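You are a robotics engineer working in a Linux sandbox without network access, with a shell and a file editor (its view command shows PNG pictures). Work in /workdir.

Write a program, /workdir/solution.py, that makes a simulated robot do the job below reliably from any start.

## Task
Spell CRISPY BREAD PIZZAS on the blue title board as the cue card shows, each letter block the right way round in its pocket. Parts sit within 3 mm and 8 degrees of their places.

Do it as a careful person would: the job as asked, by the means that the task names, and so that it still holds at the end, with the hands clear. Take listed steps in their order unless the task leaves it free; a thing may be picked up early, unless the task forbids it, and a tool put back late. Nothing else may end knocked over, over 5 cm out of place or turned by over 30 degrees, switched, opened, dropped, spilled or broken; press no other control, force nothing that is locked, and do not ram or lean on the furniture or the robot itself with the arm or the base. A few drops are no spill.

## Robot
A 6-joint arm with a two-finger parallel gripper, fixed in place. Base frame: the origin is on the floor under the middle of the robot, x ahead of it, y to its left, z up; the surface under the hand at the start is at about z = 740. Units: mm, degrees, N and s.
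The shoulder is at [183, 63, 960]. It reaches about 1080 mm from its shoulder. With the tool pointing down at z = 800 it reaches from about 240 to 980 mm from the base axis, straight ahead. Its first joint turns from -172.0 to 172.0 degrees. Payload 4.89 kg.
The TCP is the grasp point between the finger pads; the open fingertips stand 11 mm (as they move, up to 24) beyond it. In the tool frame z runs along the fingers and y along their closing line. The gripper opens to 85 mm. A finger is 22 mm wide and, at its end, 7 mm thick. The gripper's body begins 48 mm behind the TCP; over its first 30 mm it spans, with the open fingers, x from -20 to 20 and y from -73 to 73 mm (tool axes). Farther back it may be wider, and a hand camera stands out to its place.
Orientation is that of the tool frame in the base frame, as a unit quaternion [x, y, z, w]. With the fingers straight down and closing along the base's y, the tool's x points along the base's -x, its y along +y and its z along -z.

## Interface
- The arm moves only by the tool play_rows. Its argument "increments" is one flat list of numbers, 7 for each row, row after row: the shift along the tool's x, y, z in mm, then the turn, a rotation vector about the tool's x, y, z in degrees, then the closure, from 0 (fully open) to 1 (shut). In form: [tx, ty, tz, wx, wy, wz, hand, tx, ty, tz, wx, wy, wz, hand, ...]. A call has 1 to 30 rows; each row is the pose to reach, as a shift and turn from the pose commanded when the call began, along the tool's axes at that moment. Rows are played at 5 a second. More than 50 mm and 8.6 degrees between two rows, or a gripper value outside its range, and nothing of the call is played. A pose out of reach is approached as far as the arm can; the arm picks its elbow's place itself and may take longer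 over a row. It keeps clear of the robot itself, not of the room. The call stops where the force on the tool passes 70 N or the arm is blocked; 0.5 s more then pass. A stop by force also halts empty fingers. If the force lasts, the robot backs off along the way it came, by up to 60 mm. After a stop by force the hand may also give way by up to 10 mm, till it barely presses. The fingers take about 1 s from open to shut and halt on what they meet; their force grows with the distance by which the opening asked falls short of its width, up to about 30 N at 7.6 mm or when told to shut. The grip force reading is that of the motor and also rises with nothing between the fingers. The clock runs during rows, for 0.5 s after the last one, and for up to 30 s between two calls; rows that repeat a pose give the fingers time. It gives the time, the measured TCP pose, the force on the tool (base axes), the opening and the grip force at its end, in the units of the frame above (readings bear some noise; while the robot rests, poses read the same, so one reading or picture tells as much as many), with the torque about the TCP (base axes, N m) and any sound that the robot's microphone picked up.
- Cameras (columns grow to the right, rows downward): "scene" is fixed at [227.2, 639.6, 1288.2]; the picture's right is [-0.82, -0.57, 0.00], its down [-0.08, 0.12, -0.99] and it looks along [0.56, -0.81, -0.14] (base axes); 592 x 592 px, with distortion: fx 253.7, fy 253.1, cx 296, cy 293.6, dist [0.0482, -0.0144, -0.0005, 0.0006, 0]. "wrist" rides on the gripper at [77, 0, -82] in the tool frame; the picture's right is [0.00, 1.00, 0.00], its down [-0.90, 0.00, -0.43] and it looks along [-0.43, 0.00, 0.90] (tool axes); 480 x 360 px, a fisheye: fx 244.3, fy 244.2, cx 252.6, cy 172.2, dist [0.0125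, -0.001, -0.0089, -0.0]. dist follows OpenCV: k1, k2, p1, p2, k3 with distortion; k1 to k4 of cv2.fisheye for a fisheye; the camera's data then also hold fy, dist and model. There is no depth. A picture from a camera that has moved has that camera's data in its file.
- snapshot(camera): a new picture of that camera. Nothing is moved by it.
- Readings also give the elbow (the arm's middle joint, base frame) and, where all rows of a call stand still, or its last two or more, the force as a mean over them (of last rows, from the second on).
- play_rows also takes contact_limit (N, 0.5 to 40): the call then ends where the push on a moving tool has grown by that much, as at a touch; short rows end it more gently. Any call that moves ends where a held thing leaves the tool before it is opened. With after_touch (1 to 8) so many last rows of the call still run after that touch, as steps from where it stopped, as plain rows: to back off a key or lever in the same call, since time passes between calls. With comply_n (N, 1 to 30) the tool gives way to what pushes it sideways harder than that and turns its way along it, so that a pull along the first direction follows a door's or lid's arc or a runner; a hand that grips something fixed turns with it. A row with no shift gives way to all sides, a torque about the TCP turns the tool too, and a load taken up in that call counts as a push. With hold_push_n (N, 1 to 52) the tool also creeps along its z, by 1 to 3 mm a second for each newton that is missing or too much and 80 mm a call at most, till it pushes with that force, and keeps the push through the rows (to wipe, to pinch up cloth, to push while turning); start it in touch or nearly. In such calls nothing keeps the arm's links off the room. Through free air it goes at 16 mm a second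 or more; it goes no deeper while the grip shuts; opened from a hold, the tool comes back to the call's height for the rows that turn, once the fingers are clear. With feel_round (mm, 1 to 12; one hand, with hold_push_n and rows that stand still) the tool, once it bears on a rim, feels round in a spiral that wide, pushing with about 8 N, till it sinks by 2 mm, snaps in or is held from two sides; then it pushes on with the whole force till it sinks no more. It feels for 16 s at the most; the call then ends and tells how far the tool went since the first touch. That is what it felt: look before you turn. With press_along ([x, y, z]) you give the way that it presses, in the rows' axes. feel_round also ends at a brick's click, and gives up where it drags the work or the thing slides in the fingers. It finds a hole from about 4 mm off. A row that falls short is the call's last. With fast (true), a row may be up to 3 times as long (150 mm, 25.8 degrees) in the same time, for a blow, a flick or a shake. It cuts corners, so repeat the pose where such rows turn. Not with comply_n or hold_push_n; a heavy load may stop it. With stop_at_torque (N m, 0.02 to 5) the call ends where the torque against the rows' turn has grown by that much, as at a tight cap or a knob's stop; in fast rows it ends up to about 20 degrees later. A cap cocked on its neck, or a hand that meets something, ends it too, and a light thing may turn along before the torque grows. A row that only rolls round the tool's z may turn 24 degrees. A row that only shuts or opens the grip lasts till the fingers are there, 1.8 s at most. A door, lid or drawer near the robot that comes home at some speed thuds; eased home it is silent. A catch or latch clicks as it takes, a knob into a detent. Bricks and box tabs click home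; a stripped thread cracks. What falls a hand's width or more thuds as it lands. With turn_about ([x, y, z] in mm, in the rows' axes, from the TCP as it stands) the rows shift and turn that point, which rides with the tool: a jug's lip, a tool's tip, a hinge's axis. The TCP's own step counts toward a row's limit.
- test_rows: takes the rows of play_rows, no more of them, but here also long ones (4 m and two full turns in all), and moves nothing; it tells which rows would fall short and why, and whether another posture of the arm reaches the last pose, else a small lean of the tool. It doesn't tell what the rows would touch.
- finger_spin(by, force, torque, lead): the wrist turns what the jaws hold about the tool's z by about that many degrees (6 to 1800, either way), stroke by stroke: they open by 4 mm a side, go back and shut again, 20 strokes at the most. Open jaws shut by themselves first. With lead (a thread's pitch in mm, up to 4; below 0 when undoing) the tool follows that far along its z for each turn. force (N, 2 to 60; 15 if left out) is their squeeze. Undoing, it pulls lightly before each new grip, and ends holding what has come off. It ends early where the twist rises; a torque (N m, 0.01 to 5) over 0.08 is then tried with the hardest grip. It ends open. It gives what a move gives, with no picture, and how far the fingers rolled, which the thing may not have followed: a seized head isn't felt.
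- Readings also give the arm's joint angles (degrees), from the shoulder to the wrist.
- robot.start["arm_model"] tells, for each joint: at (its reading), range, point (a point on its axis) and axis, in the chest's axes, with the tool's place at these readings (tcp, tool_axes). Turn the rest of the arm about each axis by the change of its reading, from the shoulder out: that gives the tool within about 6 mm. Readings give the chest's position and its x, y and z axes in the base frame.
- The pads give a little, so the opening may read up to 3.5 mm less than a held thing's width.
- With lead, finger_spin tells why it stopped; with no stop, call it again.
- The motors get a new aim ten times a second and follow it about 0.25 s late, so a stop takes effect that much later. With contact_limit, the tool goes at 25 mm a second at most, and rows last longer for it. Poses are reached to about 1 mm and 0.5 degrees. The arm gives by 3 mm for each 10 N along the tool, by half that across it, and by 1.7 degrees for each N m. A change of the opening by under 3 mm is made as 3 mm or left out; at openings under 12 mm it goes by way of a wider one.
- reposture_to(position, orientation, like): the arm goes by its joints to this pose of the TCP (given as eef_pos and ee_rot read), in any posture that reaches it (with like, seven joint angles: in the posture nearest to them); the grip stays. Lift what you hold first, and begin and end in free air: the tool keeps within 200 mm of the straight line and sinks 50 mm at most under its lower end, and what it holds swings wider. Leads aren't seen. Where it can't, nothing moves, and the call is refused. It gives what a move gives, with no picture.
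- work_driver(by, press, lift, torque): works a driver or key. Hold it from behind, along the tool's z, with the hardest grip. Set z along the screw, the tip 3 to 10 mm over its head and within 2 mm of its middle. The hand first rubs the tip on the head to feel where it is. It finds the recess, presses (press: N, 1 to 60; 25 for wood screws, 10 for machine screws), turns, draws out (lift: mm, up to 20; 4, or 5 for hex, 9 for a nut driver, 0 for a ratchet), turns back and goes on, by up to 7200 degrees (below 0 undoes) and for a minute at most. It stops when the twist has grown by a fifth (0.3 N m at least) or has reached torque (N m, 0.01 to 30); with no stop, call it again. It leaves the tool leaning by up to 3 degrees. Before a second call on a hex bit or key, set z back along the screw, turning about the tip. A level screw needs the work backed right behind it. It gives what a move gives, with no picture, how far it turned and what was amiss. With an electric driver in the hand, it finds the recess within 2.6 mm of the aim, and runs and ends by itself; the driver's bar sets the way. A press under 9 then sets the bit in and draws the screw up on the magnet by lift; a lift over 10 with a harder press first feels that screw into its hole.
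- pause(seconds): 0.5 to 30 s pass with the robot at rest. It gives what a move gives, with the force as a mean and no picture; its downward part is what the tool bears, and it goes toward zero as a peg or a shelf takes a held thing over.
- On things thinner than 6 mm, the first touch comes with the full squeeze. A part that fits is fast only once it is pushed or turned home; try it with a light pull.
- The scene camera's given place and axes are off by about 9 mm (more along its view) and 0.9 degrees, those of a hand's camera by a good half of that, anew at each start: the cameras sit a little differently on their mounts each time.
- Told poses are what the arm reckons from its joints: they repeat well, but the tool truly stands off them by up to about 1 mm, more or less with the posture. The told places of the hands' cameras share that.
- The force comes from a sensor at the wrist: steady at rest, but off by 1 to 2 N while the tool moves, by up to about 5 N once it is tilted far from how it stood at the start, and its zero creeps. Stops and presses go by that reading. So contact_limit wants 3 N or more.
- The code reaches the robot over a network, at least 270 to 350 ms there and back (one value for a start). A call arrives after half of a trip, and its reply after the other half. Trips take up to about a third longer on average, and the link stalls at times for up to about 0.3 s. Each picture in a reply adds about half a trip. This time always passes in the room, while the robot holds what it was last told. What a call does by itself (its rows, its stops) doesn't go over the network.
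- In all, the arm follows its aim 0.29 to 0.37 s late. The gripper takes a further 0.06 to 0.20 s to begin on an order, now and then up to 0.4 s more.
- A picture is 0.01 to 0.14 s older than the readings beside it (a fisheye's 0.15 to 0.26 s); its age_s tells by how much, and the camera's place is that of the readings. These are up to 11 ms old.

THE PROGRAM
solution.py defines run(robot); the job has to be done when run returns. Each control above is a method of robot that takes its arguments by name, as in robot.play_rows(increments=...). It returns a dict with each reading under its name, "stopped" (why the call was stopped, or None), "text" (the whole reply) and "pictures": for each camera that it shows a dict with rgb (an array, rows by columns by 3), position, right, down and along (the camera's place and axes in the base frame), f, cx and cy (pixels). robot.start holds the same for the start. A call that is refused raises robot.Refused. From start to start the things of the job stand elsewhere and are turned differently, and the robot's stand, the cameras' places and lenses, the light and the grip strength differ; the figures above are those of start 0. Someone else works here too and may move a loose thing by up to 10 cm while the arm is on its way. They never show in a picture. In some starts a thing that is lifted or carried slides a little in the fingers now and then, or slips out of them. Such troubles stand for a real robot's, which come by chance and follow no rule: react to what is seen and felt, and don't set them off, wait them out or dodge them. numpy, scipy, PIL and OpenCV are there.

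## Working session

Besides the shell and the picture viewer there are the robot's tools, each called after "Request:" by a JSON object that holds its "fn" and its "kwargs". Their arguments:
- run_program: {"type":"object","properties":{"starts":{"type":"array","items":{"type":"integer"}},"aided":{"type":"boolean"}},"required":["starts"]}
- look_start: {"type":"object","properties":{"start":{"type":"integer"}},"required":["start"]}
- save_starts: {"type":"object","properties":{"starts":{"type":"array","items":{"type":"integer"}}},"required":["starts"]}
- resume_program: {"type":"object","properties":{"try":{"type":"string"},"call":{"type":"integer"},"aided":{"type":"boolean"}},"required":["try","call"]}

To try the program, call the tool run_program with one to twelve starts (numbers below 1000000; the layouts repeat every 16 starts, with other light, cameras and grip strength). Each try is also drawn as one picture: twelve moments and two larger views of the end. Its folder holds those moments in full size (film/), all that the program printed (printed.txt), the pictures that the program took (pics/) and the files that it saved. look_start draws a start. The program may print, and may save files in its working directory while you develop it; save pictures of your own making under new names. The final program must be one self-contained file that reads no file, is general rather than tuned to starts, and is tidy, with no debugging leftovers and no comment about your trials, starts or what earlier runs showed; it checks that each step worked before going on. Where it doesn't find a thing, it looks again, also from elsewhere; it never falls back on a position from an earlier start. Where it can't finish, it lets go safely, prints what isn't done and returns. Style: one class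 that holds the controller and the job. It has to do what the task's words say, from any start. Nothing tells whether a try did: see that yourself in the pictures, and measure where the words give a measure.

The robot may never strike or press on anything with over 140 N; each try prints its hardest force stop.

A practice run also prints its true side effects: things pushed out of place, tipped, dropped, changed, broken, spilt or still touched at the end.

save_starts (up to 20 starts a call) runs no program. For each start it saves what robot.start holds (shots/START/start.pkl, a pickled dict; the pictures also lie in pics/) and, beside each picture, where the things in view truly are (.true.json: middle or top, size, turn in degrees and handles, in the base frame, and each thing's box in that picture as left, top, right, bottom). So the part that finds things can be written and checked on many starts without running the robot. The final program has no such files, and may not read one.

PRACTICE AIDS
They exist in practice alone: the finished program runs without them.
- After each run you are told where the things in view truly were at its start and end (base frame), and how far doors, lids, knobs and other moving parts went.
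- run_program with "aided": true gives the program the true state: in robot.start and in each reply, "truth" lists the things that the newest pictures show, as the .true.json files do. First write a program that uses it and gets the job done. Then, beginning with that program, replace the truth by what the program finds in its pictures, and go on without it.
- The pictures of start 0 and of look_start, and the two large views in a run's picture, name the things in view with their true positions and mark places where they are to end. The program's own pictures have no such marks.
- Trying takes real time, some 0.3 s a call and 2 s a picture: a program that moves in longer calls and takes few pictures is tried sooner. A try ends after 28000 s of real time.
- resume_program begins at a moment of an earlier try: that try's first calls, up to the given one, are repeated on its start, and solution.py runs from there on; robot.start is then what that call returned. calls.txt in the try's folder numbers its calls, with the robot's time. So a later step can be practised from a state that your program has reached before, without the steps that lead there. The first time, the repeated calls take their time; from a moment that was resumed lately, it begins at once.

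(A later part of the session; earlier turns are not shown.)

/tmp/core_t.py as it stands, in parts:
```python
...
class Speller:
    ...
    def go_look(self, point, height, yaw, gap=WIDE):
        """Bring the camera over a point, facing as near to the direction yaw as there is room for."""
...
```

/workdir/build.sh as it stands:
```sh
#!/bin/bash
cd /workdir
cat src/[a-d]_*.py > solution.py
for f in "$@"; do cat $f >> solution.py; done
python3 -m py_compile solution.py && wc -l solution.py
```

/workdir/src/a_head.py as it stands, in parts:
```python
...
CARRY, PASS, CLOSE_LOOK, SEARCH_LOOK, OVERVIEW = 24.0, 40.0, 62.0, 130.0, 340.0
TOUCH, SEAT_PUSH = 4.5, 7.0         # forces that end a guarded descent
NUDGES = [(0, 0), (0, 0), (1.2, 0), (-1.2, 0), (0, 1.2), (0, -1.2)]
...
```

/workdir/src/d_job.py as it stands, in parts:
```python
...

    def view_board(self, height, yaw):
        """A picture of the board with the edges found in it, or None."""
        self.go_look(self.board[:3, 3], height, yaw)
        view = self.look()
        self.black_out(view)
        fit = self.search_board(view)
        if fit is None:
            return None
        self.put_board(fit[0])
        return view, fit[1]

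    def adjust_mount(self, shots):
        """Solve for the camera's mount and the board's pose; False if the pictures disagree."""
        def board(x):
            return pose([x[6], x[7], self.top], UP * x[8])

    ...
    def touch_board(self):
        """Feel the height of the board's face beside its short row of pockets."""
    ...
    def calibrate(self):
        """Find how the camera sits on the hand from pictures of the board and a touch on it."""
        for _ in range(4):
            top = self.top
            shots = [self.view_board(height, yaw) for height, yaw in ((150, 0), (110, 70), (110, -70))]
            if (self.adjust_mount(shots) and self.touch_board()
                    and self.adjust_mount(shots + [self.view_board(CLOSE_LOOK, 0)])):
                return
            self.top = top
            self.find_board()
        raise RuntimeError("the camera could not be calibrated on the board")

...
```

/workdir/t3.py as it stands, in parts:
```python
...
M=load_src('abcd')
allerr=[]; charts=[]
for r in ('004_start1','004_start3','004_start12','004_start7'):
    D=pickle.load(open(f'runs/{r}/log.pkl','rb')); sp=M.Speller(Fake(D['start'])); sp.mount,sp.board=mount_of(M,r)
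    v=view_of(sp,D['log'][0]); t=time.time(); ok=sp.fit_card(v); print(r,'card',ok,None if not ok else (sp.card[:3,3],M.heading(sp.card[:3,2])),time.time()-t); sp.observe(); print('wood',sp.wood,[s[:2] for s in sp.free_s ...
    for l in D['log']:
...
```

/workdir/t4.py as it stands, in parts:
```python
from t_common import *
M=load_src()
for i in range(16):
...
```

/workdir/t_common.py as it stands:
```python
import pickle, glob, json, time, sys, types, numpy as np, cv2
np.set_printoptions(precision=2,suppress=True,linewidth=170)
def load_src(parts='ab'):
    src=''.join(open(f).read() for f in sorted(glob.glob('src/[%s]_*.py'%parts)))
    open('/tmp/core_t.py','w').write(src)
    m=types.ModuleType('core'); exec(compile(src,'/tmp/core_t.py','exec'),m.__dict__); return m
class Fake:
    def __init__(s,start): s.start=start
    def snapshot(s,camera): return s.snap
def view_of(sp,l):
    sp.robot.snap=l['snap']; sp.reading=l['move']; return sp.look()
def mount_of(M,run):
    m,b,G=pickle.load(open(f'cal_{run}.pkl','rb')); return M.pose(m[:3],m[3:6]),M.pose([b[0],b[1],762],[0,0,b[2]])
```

```bash
cd /workdir && wc -l src/* && sed -i 's/R=sp.note_blocks(v);/sp.robot.snap=l["snap"]; R=sp.observe().loose;/' t3.py && sed -i "s/^M=load_src()/M=load_src('abcd')/" t3.py && sed -i "s/time.time()-t)$/time.time()-t); sp.observe(); print('wood',sp.wood,[s[:2] for s in sp.free_spots([900,-400,0])]); charts.append(np.hstack([sp.chart*80,np.uint8(sp.over_table())*255]))/; s/^allerr=\[\]/allerr=[]; charts=[]/" t3.py && echo "cv2.imwrite('m.png',np.hstack(charts))" >> t3.py && python3 t3.py | cut -c1-220
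```

```text
  287 src/a_head.py
  465 src/b_vision.py
  163 src/c_motion.py
  420 src/d_job.py
 1335 total
004_start1 card True (array([ 893.74, -131.78,  823.  ]), np.float64(169.39994001122668)) 0.040463924407958984
wood (np.float32(-0.12467819), np.float32(-0.07289898)) [array([ 500., -354.]), array([ 488., -426.]), array([ 494., -282.]), array([ 488., -498.])]
  tray 10 0.2s R B P C D!(d [-0.58 -1.83 -0.  ] -1 t0) I Z K? E T?
  near 10 0.1s R B P C D I Z K? E T?
  near 8 0.1s P C D I Z E T?
  near 10 0.1s R C Z T? P I E K?
  near 10 0.1s C I K? B E D Z
  tray 10 0.1s P Z R A? S A S? O? Y I
  near 10 0.2s P Z R S A? A S? O? Y I
  near 8 0.1s R S A S? O?
  near 10 0.1s A? S? Z I S A O? Y
  near 10 0.1s A? A P Y R S? O? I
004_start3 card True (array([968.83, -33.44, 823.  ]), np.float64(-167.2406773784551)) 0.03906726837158203
wood (np.float32(-0.15011787), np.float32(-0.053938802)) [array([ 584., -534.]), array([ 596., -222.]), array([ 536., -474.]), array([ 530., -258.])]
  tray 10 0.1s B R C P D I Z!(z [ 3.14 -1.35 -6.19] 0 t5) K? T? E
  near 10 0.1s R B C P D I Z K? T? E
  near 8 0.1s D P I Z E
  near 8 0.1s C Z R T? P E I K?
  near 8 0.1s C B I K? D Z E T?
  tray 10 0.2s Z P S A? R A S? Y O? I
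  near 9 0.1s P S A? R A S? O? I
  near 7 0.1s R A S? Y O? I
  near 9 0.1s A? S S? A I O? Y
  near 10 0.1s A Z A? O? P S? R I
004_start12 card True (array([ 883.07, -137.32,  823.  ]), np.float64(-177.99279145889426)) 0.03674006462097168
wood (np.float32(-0.10800945), np.float32(-0.08423001)) [array([ 614., -504.]), array([ 560., -552.]), array([ 494., -510.]), array([ 506., -600.])]
  tray 10 0.2s B R!(r [-2.25 -1.81  0.  ] 0 t0) D C!(c [-2.02 -1.31  0.  ] 1 t0) P I!(i [-2.59 -0.74 -0.  ] 0 t0) Z!(z [-2.02 -0.51 -0.  ] 0 t0) E!(e [-2.81 -1.21 -0.  ] -1 t0) K? T?
  near 10 0.2s R B P D C I Z K? T? E!(e [-2.15 -1.01 -0.01] -1 t0)
  near 8 0.1s D P I Z E
  near 8 0.1s C Z R!(r [-1.09 -2.13 -0.01] 0 t0) T? P E I K?
  near 9 0.1s C B I K? D Z E T?
  tray 10 0.2s Z!(z [-2.43 -0.91  0.  ] 0 t0) P!(p [-2.23 -1.77 -0.  ] -0 t0) S!(s [-2.03 -0.73 -0.  ] 1 t0) A? R!(r [-2.04 -1.5   0.  ] -0 t0) A!(a [-2.01 -0.62 -0.  ] 0 t0) S? Y!(y [-2.86 -0.9  -0.  ] 0 t0) O? I!(i [-2
  near 10 0.1s Z P S A? R A S? Y!(y [-2.76 -0.66 -0.  ] 0 t0) O? I!(i [-2.04  0.51 -0.01] 1 t0)
  near 9 0.1s A S? O?
  near 8 0.1s A? Z S? I S A O? Y
  near 9 0.1s A A? Y P!(p [-1.82 -1.07 -0.01] -0 t0) R O? S? I
004_start7 card True (array([ 879.9 , -123.68,  823.  ]), np.float64(178.29806959548074)) 0.038602590560913086
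wood (np.float32(-0.15723231), np.float32(-0.055151742)) [array([ 524., -312.]), array([ 524., -240.]), array([ 488., -384.]), array([ 524., -588.])]
  tray 10 0.2s R B P C D I Z K? E T?
  near 10 0.1s R B P C D I Z K? T? E
  near 8 0.1s C P D I Z E
  near 10 0.2s C R Z T? P E I K?
  near 10 0.2s C I B K? D Z E
  tray 10 0.2s P Z R A? S S? A I O? Y
  near 9 0.2s P Z R A? S S? A O? Y
  near 7 0.1s S S? A I O? Y
  near 11 0.1s I P S? A? O? Z A S Y
  near 10 0.1s P A? A R Y S? O? I
0 60 [-0.7  -0.55 -0.1   0.07  0.08  0.97] [1.08 0.66 0.79 0.44 0.62 0.01] 0.9265219210305367
1 179 [-0.25 -0.23 -0.01  0.05  0.    0.99] [0.75 0.69 0.01 0.42 0.   0.01] 0.9243528843519543
```

Request:
{"fn": "run_program", "kwargs": {"starts": [7]}}

```text
start 7: the program ran to its end; ended at 925 s after 472 calls; force stops 0; side effects: none; picture: runs/006_start7/film.png
truly, at the start (base frame, mm): blue title board middle [694.0, -172.0, 751.0], turned -90.0 degrees; letter c block middle [520.0, 100.0, 753.0], turned -167.0 degrees; letter r block middle [585.0, -519.0, 753.0], turned 161.0 degrees; letter i block middle [580.0, 135.0, 753.0], turned -94.0 degrees; letter s block middle [632.0, -408.0, 753.0], turned 168.0 degrees; letter p block middle [539.0, -469.0, 753.0], turned -121.0 degrees; letter y block middle [746.0, -456.0, 753.0], turned 156.0 degrees; letter b block middle [459.0, 64.0, 753.0], turned -89.0 degrees; letter r block middle [456.0, 128.0, 753.0], turned -8.0 degrees; letter e block middle [643.0, 106.0, 753.0], turned 174.0 degrees; letter a block middle [678.0, -458.0, 753.0], turned -108.0 degrees; letter d block middle [523.0, 40.0, 753.0], turned -86.0 degrees; letter p block middle [516.0, 160.0, 753.0], turned -76.0 degrees; letter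 i block middle [699.0, -567.0, 753.0], turned -30.0 degrees; letter z block middle [564.0, -410.0, 753.0], turned 168.0 degrees; letter z block middle [583.0, 71.0, 753.0], turned 8.0 degrees
truly, at the end (base frame, mm): blue title board middle [694.0, -172.0, 751.0], turned -90.0 degrees; letter c block middle [733.0, -77.0, 765.0], turned -89.0 degrees; letter r block middle [677.0, -135.0, 765.0], turned -89.0 degrees; letter i block middle [733.0, -153.0, 765.0], turned -88.0 degrees; letter s block middle [734.0, -191.0, 765.0], turned -90.0 degrees; letter p block middle [733.0, -230.0, 765.0], turned -89.0 degrees; letter y block middle [734.0, -267.0, 765.0], turned -90.0 degrees; letter b block middle [677.0, -97.0, 765.0], turned -90.0 degrees; letter r block middle [733.0, -116.0, 765.0], turned -90.0 degrees; letter e block middle [678.0, -173.0, 765.0], turned -90.0 degrees; letter a block middle [678.0, -211.0, 765.0], turned -90.0 degrees; letter d block middle [678.0, -249.0, 765.0], turned -90.0 degrees; letter p block middle [621.0, -78.0, 765.0], turned -89.0 degrees; letter i block middle [621.0, -116.0, 765.0], turned -90.0 degrees; letter z block middle [621.0, -192.0, 765.0], turned -89.0 degrees; letter z block middle [621.0, -153.0, 765.0], turned -91.0 degrees
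The title is laid.
```

```bash
cd /workdir && cut -c1-230 runs/006_start7/log.txt | head -70; tail -22 runs/006_start7/log.txt | cut -c1-200; grep -c . runs/006_start7/log.txt
```

```text
 > find_board ()
 fit_card -> True P([ 888.1 -121.9  823. ] y-91.8 t60.0)
 > calibrate ()
   adjust_mount -> True [-2.7 -1.5 -3.7  0.5 -0.  -0.4] P([ 693.  -171.7  762. ] y-89.7 t0.0)
   descend -> 11.6 err [ 0.5  0.2 11.6] F [-0.4, 0.3, 1.2]
   touch_board -> True top 761.54
   adjust_mount -> True [ 1.9 -2.  -3.   0.5 -1.4  2.5] P([ 692.7 -171.6  761.5] y-92.9 t0.0)
 > search ()
   fit_card -> True P([ 883.6 -138.3  822.5] y-94.4 t60.0)
   observe -> view(board=True held=False seated=[] loose=) pic 8 call 18 board P([ 692.2 -175.4  761.5] y-92.9 t0.0)
   observe -> view(board=False held=False seated=[] loose=RBPCDIZKET) pic 9 call 20
   observe -> view(board=False held=False seated=[] loose=PZRASSAY) pic 10 call 22
   observe -> view(board=False held=False seated=[] loose=IZKET) pic 11 call 24
   observe -> view(board=False held=False seated=[] loose=ASSAIOY) pic 12 call 26
 search -> True 
 plan_grip -> grip(side 180 pitch 0 gap 44 z 23.0 room 10.1) 
 > pick (C:P([519.  101.9 752.5] y-169.6 t0.0), grip(side 180 pitch 0 gap 44 z 23.0 room 10.1))
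   observe -> view(board=False held=False seated=[] loose=BRDCPIEK) pic 13 call 28
   look_closely -> C:P([519.7 100.1 752.6] y-169.9 t0.0) 
   plan_grip -> grip(side 180 pitch 0 gap 44 z 23.0 room 10.1) 
   descend -> None err [-0.3 -0.  -0.3] F [-0.4, 0.1, 0.2]
 > deliver ()
   observe -> view(board=True held=True seated=[] loose=) pic 14 call 33 held C [ 1.  -0.5  2.2  0.   0.  -3.6] board P([ 687.6 -169.8  761.5] y-93.0 t0.0)
   observe -> view(board=True held=True seated=[] loose=) pic 15 call 35 held C [-2.  -0.8 -0.9 -0.2  5.6 -3.2] board P([ 686.9 -170.2  761.5] y-92.9 t0.0)
   descend -> 6.0 err [0.6 0.7 6. ] F [-0.3, -0.3, 0.7]
   observe -> view(board=True held=True seated=[] loose=) pic 16 call 39 held C [ 0.4 -0.3  1.9  0.5  1.7 -3.9] board P([ 687.8 -169.7  761.5] y-92.9 t0.0)
   descend -> 7.7 err [ 0.4 -0.   7.7] F [-0.1, 0.3, 0.2]
   observe -> view(board=True held=True seated=[] loose=) pic 17 call 43 held C [-2.2 -0.5 -0.8 -0.3  6.1 -2.9] board P([ 687.2 -170.1  761.5] y-92.9 t0.0)
   descend -> 5.9 err [0.2 0.1 5.9] F [0.5, 0.4, 0.9]
   observe -> view(board=True held=True seated=[] loose=) pic 18 call 47 held C [ 0.8 -0.4  2.   1.2  1.5 -3.9] board P([ 687.6 -169.8  761.5] y-92.9 t0.0)
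   descend -> 5.1 err [-0.3 -0.3  5.1] F [-0.1, -0.4, -0.2]
   release -> C:P([732.  -76.1 767.1] y-92.9 t0.1) 
   observe -> view(board=True held=False seated=[0] loose=) pic 19 call 51 board P([ 687.1 -170.1  761.5] y-92.9 t0.0)
 > search ()
   fit_card -> True P([ 883.2 -138.5  822.5] y-94.7 t60.0)
   observe -> view(board=True held=False seated=[] loose=) pic 21 call 54 board P([ 692.8 -175.8  761.5] y-92.9 t0.0)
   observe -> view(board=False held=False seated=[] loose=RBPDIZKET) pic 22 call 56
 search -> True 
 plan_grip -> grip(side 0 pitch 0 gap 44 z 23.0 room 10.1) 
 > pick (R:P([456.3 133.8 752.5] y-11.5 t0.0), grip(side 0 pitch 0 gap 44 z 23.0 room 10.1))
   observe -> view(board=False held=False seated=[] loose=RBI) pic 23 call 58
   look_closely -> R:P([455.9 128.8 752.6] y-11.4 t0.0) 
   plan_grip -> grip(side 0 pitch 0 gap 44 z 23.0 room 10.1) 
   descend -> None err [-0.2 -0.8 -0.2] F [0.3, 0.1, -0.5]
 > deliver ()
   observe -> view(board=True held=True seated=[0] loose=) pic 24 call 63 held R [-1.6  0.4  1.5  0.   0.  -3. ] board P([ 689.7 -170.7  761.5] y-93.0 t0.0)
   descend -> 4.0 err [0.8 0.7 4. ] F [0.1, -0.1, -0.3]
   release -> R:P([ 733.3 -115.3  766. ] y-92.9 t0.3) 
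   observe -> view(board=True held=False seated=[0, 1] loose=) pic 25 call 67 board P([ 689.7 -169.6  761.5] y-93.0 t0.0)
 plan_grip -> grip(side 180 pitch 0 gap 44 z 23.0 room 10.1) 
 > pick (I:P([581.6 128.5 752.5] y-96.7 t0.0), grip(side 180 pitch 0 gap 44 z 23.0 room 10.1))
   observe -> view(board=False held=False seated=[] loose=DTBZEIP) pic 26 call 70
   look_closely -> I:P([579.9 136.1 752.6] y-97.5 t0.0) 
   plan_grip -> grip(side 180 pitch 0 gap 44 z 23.0 room 10.1) 
   descend -> None err [ 0.4  0.1 -0.1] F [-0.6, -0.2, 0.7]
 > deliver ()
   observe -> view(board=True held=True seated=[] loose=) pic 27 call 75 held I [-3.  -0.4 -0.9  0.   6.7 -3.2] board P([ 691.4 -170.   761.5] y-93.0 t0.0)
   observe -> view(board=True held=True seated=[] loose=) pic 28 call 77 held I [-2.9 -0.6 -1.   0.   6.7 -3.1] board P([ 691.8 -169.7  761.5] y-92.9 t0.0)
   descend -> 5.7 err [ 0.3 -0.   5.7] F [0.4, 0.1, 0.4]
   observe -> view(board=True held=True seated=[] loose=) pic 29 call 81 held I [-3.1 -0.4 -0.6  0.1  6.7 -3. ] board P([ 692.1 -169.6  761.5] y-93.0 t0.0)
   descend -> 5.9 err [0.1 0.1 5.9] F [-0.5, 0.2, 0.3]
   observe -> view(board=True held=True seated=[] loose=) pic 30 call 85 held I [ 1.   0.1  2.2  2.1 -0.5 -4.5] board P([ 692.3 -169.9  761.5] y-93.0 t0.0)
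   observe -> view(board=True held=True seated=[] loose=) pic 31 call 87 held I [ 1.3  0.1  2.5  2.1 -0.5 -4.5] board P([ 691.6 -169.9  761.5] y-92.9 t0.0)
   descend -> 8.4 err [ 0.4 -0.1  8.4] F [0.5, -0.3, 0.6]
   observe -> view(board=True held=True seated=[] loose=) pic 32 call 91 held I [ 0.7 -0.3  1.3  2.1 -0.5 -4.6] board P([ 691.2 -170.1  761.5] y-93.0 t0.0)
   descend -> 4.3 err [ 0.6 -0.2  4.3] F [1.1, -0.7, 0.6]
   release -> I:P([ 732.7 -152.4  766.4] y-92.9 t0.6) 
   observe -> view(board=True held=False seated=[1, 2] loose=) pic 33 call 95 board P([ 691.5 -170.2  761.5] y-93.0 t0.0)
 plan_grip -> grip(side 180 pitch 0 gap 44 z 23.0 room 10.1) 
 > pick (S:P([ 637.7 -401.7  752.5] y164.4 t0.0), grip(side 180 pitch 0 gap 44 z 23.0 room 10.1))
   > check_pocket (0)
     observe -> view(board=True held=False seated=[0, 1, 2, 6, 7, 8] loose=T) pic 142 call 453 board P([ 687.1 -169.5  761.5] y-93.0 t0.0)
   check_pocket -> {0, 1, 2, 6, 7, 8} 
   > check_pocket (3)
     observe -> view(board=True held=False seated=[] loose=S) pic 143 call 455 board P([ 686.6 -170.   761.5] y-92.9 t0.0)
     observe -> view(board=True held=False seated=[] loose=S) pic 144 call 458 board P([ 686.9 -169.4  761.5] y-92.9 t0.0)
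   check_pocket -> set() 
   > check_pocket (4)
     observe -> view(board=True held=False seated=[3, 4, 5, 9, 10, 16] loose=) pic 145 call 461 board P([ 695.5 -170.5  761.5] y-93.0 t0.0)
   check_pocket -> {3, 4, 5, 9, 10, 16} 
   > check_pocket (11)
     observe -> view(board=True held=False seated=[1, 2, 3, 6, 7, 8, 11, 12, 13] loose=) pic 146 call 463 board P([ 687.2 -175.6  761.5] y-93.0 t0.0)
   check_pocket -> {1, 2, 3, 6, 7, 8, 11, 12, 13} 
   > check_pocket (14)
     observe -> view(board=True held=False seated=[] loose=Z) pic 147 call 465 board P([ 687.4 -175.7  761.5] y-92.7 t0.0)
     observe -> view(board=True held=False seated=[] loose=Z) pic 148 call 468 board P([ 687.4 -175.7  761.5] y-92.9 t0.0)
   check_pocket -> set() 
   > check_pocket (15)
     observe -> view(board=True held=False seated=[10, 14, 15, 16] loose=) pic 149 call 471 board P([ 696.  -175.2  761.5] y-93.0 t0.0)
   check_pocket -> {16, 10, 14, 15} 
 inspect -> True 
 cpu 34 sim 925.2 calls 472 pics 149
418
```

View /workdir/runs/006_start7/film.png

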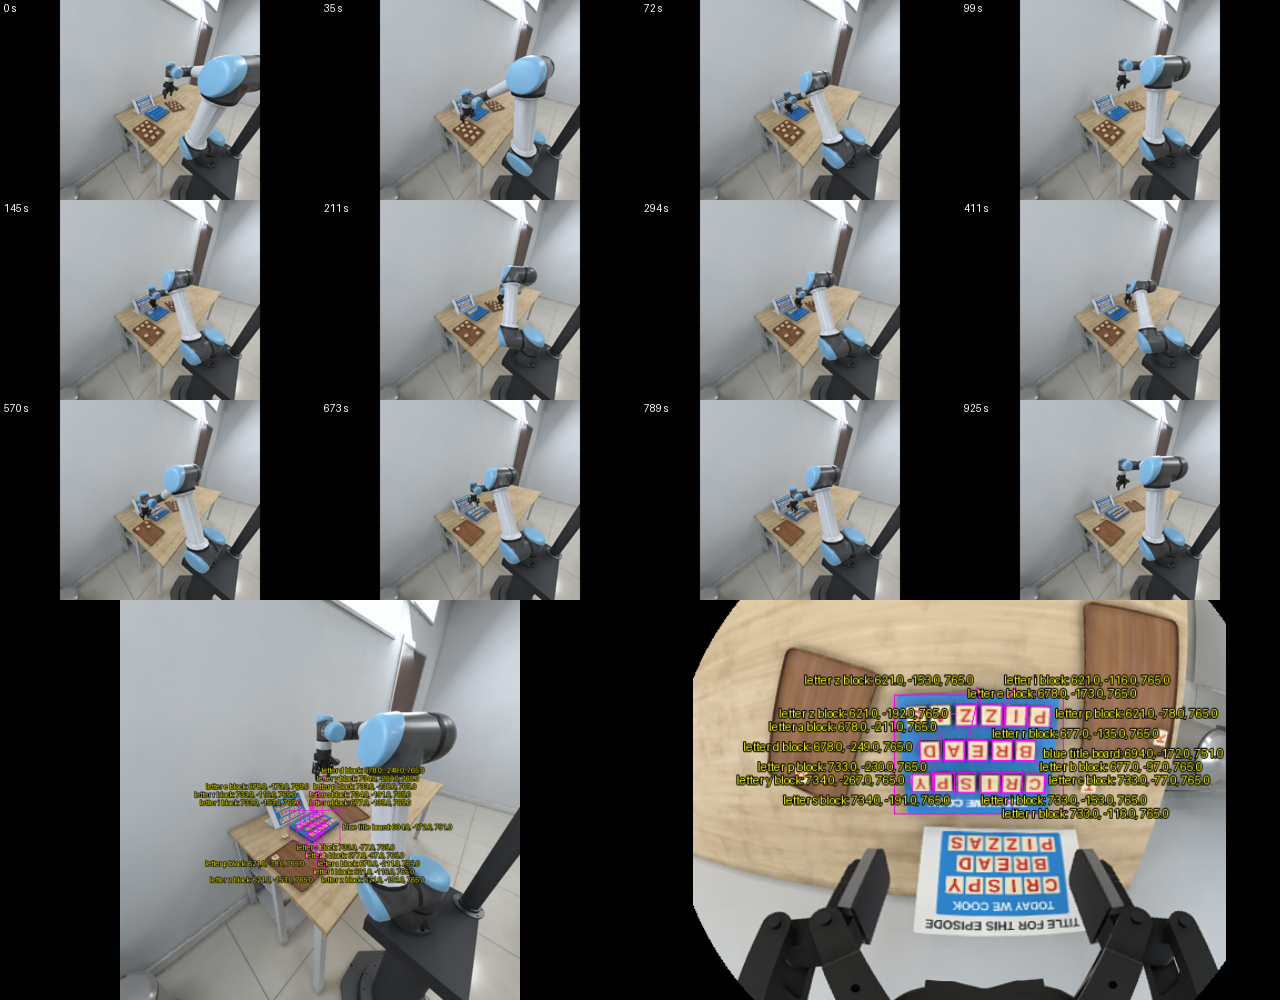

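```bash
cd /workdir && python3 - <<'E'
s=open('src/d_job.py').read()
s=s.replace('''    def view_board(self, height, yaw):
        """A picture of the board with the edges found in it, or None."""
        self.go_look(self.board[:3, 3], height, yaw)''','''    def view_board(self, offset, height, yaw):
        """A picture of the board with the edges found in it, or None."""
        self.go_look(self.board[:2, 3] + offset, height, yaw)''')
s=s.replace('''            shots = [self.view_board(height, yaw) for height, yaw in ((150, 0), (110, 70), (110, -70))]
            if (self.adjust_mount(shots) and self.touch_board()
                    and self.adjust_mount(shots + [self.view_board(CLOSE_LOOK, 0)])):''','''            shots = [self.view_board(*view) for view in CALIBRATION_VIEWS[:-1]]
            if (self.adjust_mount(shots) and self.touch_board()
                    and self.adjust_mount(shots + [self.view_board(*CALIBRATION_VIEWS[-1])])):''')
open('src/d_job.py','w').write(s)
s=open('src/a_head.py').read()
s=s.replace('''TOUCH, SEAT_PUSH''','''# Views of the board for the calibration: offset from its middle, height, and the camera's direction.
CALIBRATION_VIEWS = [((0, 80), 130, 0), ((0, -80), 100, 0), ((0, -40), 90, -80), ((0, 40), 90, 80),
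                     ((0, 0), CLOSE_LOOK, 0)]
TOUCH, SEAT_PUSH''',1)
open('src/a_head.py','w').write(s)
E
./build.sh dev_tail.py
```

```text
1395 solution.py
```

Request:
{"fn": "run_program", "kwargs": {"starts": [0,1,4,15]}}

```text
start 0: the program ran to its end; ended at 599 s after 299 calls; force stops 0; side effects: none; picture: runs/007_start0/film.png
truly, at the start (base frame, mm): blue title board middle [796.0, -134.0, 751.0], turned -86.0 degrees; letter c block middle [750.0, 124.0, 753.0], turned -171.0 degrees; letter r block middle [753.0, -478.0, 753.0], turned -179.0 degrees; letter i block middle [813.0, 156.0, 753.0], turned -98.0 degrees; letter s block middle [760.0, -358.0, 753.0], turned -173.0 degrees; letter p block middle [693.0, -446.0, 753.0], turned -101.0 degrees; letter y block middle [884.0, -365.0, 753.0], turned 175.0 degrees; letter b block middle [688.0, 93.0, 753.0], turned -93.0 degrees; letter r block middle [689.0, 157.0, 753.0], turned -12.0 degrees; letter e block middle [874.0, 123.0, 753.0], turned 170.0 degrees; letter a block middle [820.0, -389.0, 753.0], turned -88.0 degrees; letter d block middle [749.0, 64.0, 753.0], turned -90.0 degrees; letter p block middle [751.0, 184.0, 753.0], turned -80.0 degrees; letter i block middle [877.0, -485.0, 753.0], turned -10.0 degrees; letter z block middle [697.0, -382.0, 753.0], turned -173.0 degrees; letter z block middle [812.0, 92.0, 753.0], turned 4.0 degrees
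truly, at the end (base frame, mm): blue title board middle [796.0, -134.0, 751.0], turned -86.0 degrees; letter c block middle [829.0, -36.0, 765.0], turned -86.0 degrees; letter r block middle [777.0, -98.0, 765.0], turned -85.0 degrees; letter i block middle [834.0, -113.0, 765.0], turned -86.0 degrees; letter s block middle [836.0, -151.0, 765.0], turned -86.0 degrees; letter p block middle [839.0, -189.0, 765.0], turned -85.0 degrees; letter y block middle [842.0, -225.0, 765.0], turned -86.0 degrees; letter b block middle [774.0, -60.0, 765.0], turned -86.0 degrees; letter r block middle [831.0, -75.0, 765.0], turned -85.0 degrees; letter e block middle [780.0, -136.0, 765.0], turned -86.0 degrees; letter a block middle [783.0, -173.0, 765.0], turned -85.0 degrees; letter d block middle [786.0, -211.0, 765.0], turned -86.0 degrees; letter p block middle [717.0, -45.0, 765.0], turned -85.0 degrees; letter i block middle [720.0, -82.0, 765.0], turned -86.0 degrees; letter z block middle [725.0, -159.0, 765.0], turned -86.0 degrees; letter z block middle [723.0, -121.0, 765.0], turned -86.0 degrees
The title is laid.

start 1: the program ran to its end; ended at 626 s after 328 calls; force stops 0; side effects: none; picture: runs/007_start1/film.png
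truly, at the start (base frame, mm): blue title board middle [659.0, -183.0, 751.0], turned -86.0 degrees; letter c block middle [632.0, 86.0, 753.0], turned -164.0 degrees; letter r block middle [642.0, -521.0, 753.0], turned -175.0 degrees; letter i block middle [691.0, 124.0, 753.0], turned -92.0 degrees; letter s block middle [640.0, -401.0, 753.0], turned -169.0 degrees; letter p block middle [579.0, -494.0, 753.0], turned -97.0 degrees; letter y block middle [764.0, -400.0, 753.0], turned 179.0 degrees; letter b block middle [574.0, 48.0, 753.0], turned -87.0 degrees; letter r block middle [568.0, 112.0, 753.0], turned -5.0 degrees; letter e block middle [756.0, 98.0, 753.0], turned 177.0 degrees; letter a block middle [703.0, -428.0, 753.0], turned -85.0 degrees; letter d block middle [638.0, 27.0, 753.0], turned -83.0 degrees; letter p block middle [627.0, 146.0, 753.0], turned -73.0 degrees; letter i block middle [766.0, -520.0, 753.0], turned -6.0 degrees; letter z block middle [579.0, -430.0, 753.0], turned -169.0 degrees; letter z block middle [697.0, 60.0, 753.0], turned 10.0 degrees
truly, at the end (base frame, mm): blue title board middle [659.0, -183.0, 751.0], turned -86.0 degrees; letter c block middle [692.0, -85.0, 765.0], turned -85.0 degrees; letter r block middle [641.0, -146.0, 765.0], turned -86.0 degrees; letter i block middle [697.0, -161.0, 765.0], turned -86.0 degrees; letter s block middle [701.0, -198.0, 765.0], turned -86.0 degrees; letter p block middle [702.0, -238.0, 765.0], turned -86.0 degrees; letter y block middle [706.0, -274.0, 765.0], turned -86.0 degrees; letter b block middle [638.0, -109.0, 765.0], turned -86.0 degrees; letter r block middle [695.0, -124.0, 765.0], turned -86.0 degrees; letter e block middle [643.0, -184.0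, 765.0], turned -86.0 degrees; letter a block middle [646.0, -222.0, 765.0], turned -86.0 degrees; letter d block middle [648.0, -259.0, 765.0], turned -86.0 degrees; letter p block middle [581.0, -93.0, 765.0], turned -86.0 degrees; letter i block middle [584.0, -130.0, 765.0], turned -84.0 degrees; letter z block middle [586.0, -169.0, 765.0], turned -86.0 degrees; letter z block middle [589.0, -207.0, 765.0], turned -86.0 degrees
Setback: a block slipped out of the fingers
The title is laid.

start 4: the program ran to its end; ended at 708 s after 357 calls; force stops 0; side effects: none; picture: runs/007_start4/film.png
truly, at the start (base frame, mm): blue title board middle [689.0, -113.0, 751.0], turned -91.0 degrees; letter c block middle [674.0, 150.0, 753.0], turned -167.0 degrees; letter r block middle [554.0, -447.0, 753.0], turned 164.0 degrees; letter i block middle [734.0, 185.0, 753.0], turned -94.0 degrees; letter s block middle [595.0, -335.0, 753.0], turned 170.0 degrees; letter p block middle [505.0, -400.0, 753.0], turned -118.0 degrees; letter y block middle [712.0, -378.0, 753.0], turned 158.0 degrees; letter b block middle [614.0, 114.0, 753.0], turned -89.0 degrees; letter r block middle [610.0, 178.0, 753.0], turned -8.0 degrees; letter e block middle [798.0, 157.0, 753.0], turned 175.0 degrees; letter a block middle [644.0, -383.0, 753.0], turned -106.0 degrees; letter d block middle [678.0, 90.0, 753.0], turned -85.0 degrees; letter p block middle [671.0, 210.0, 753.0], turned -75.0 degrees; letter i block middle [670.0, -490.0, 753.0], turned -27.0 degrees; letter z block middle [527.0, -340.0, 753.0], turned 170.0 degrees; letter z block middle [738.0, 121.0, 753.0], turned 8.0 degrees
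truly, at the end (base frame, mm): blue title board middle [689.0, -113.0, 751.0], turned -91.0 degrees; letter c block middle [730.0, -19.0, 765.0], turned -91.0 degrees; letter r block middle [674.0, -75.0, 765.0], turned -91.0 degrees; letter i block middle [730.0, -94.0, 765.0], turned -92.0 degrees; letter s block middle [729.0, -133.0, 765.0], turned -92.0 degrees; letter p block middle [619.0, -17.0, 765.0], turned -91.0 degrees; letter y block middle [727.0, -208.0, 765.0], turned -91.0 degrees; letter b block middle [675.0, -37.0, 765.0], turned -91.0 degrees; letter r block middle [730.0, -57.0, 765.0], turned -91.0 degrees; letter e block middle [673.0, -113.0, 765.0], turned -91.0 degrees; letter a block middle [673.0, -151.0, 765.0], turned -90.0 degrees; letter d block middle [672.0, -189.0, 765.0], turned -91.0 degrees; letter p block middle [728.0, -171.0, 765.0], turned -91.0 degrees; letter i block middle [618.0, -55.0, 765.0], turned -91.0 degrees; letter z block middle [617.0, -131.0, 765.0], turned -91.0 degrees; letter z block middle [618.0, -92.0, 765.0], turned -91.0 degrees
The title is laid.

start 15: the program ran to its end; ended at 559 s after 277 calls; force stops 0; side effects: none; picture: runs/007_start15/film.png
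truly, at the start (base frame, mm): blue title board middle [898.0, -177.0, 751.0], turned -86.0 degrees; letter c block middle [850.0, 97.0, 753.0], turned -172.0 degrees; letter r block middle [784.0, -509.0, 753.0], turned -176.0 degrees; letter i block middle [913.0, 127.0, 753.0], turned -99.0 degrees; letter s block middle [784.0, -389.0, 753.0], turned -169.0 degrees; letter p block middle [722.0, -481.0, 753.0], turned -98.0 degrees; letter y block middle [908.0, -389.0, 753.0], turned 179.0 degrees; letter b block middle [787.0, 67.0, 753.0], turned -94.0 degrees; letter r block middle [789.0, 131.0, 753.0], turned -13.0 degrees; letter e block middle [974.0, 93.0, 753.0], turned 170.0 degrees; letter a block middle [846.0, -417.0, 753.0], turned -85.0 degrees; letter d block middle [848.0, 37.0, 753.0], turned -91.0 degrees; letter p block middle [852.0, 157.0, 753.0], turned -81.0 degrees; letter i block middle [908.0, -509.0, 753.0], turned -7.0 degrees; letter z block middle [722.0, -417.0, 753.0], turned -169.0 degrees; letter z block middle [911.0, 63.0, 753.0], turned 3.0 degrees
truly, at the end (base frame, mm): blue title board middle [898.0, -177.0, 751.0], turned -86.0 degrees; letter c block middle [932.0, -80.0, 765.0], turned -86.0 degrees; letter r block middle [880.0, -140.0, 765.0], turned -86.0 degrees; letter i block middle [937.0, -155.0, 765.0], turned -85.0 degrees; letter s block middle [939.0, -193.0, 765.0], turned -86.0 degrees; letter p block middle [942.0, -231.0, 765.0], turned -86.0 degrees; letter y block middle [944.0, -268.0, 765.0], turned -86.0 degrees; letter b block middle [878.0, -102.0, 765.0], turned -86.0 degrees; letter r block middle [934.0, -117.0, 765.0], turned -86.0 degrees; letter e block middle [882.0, -178.0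, 765.0], turned -86.0 degrees; letter a block middle [885.0, -216.0, 765.0], turned -86.0 degrees; letter d block middle [888.0, -254.0, 765.0], turned -86.0 degrees; letter p block middle [820.0, -87.0, 765.0], turned -86.0 degrees; letter i block middle [823.0, -125.0, 765.0], turned -85.0 degrees; letter z block middle [828.0, -200.0, 765.0], turned -86.0 degrees; letter z block middle [826.0, -163.0, 765.0], turned -87.0 degrees
The title is laid.
```

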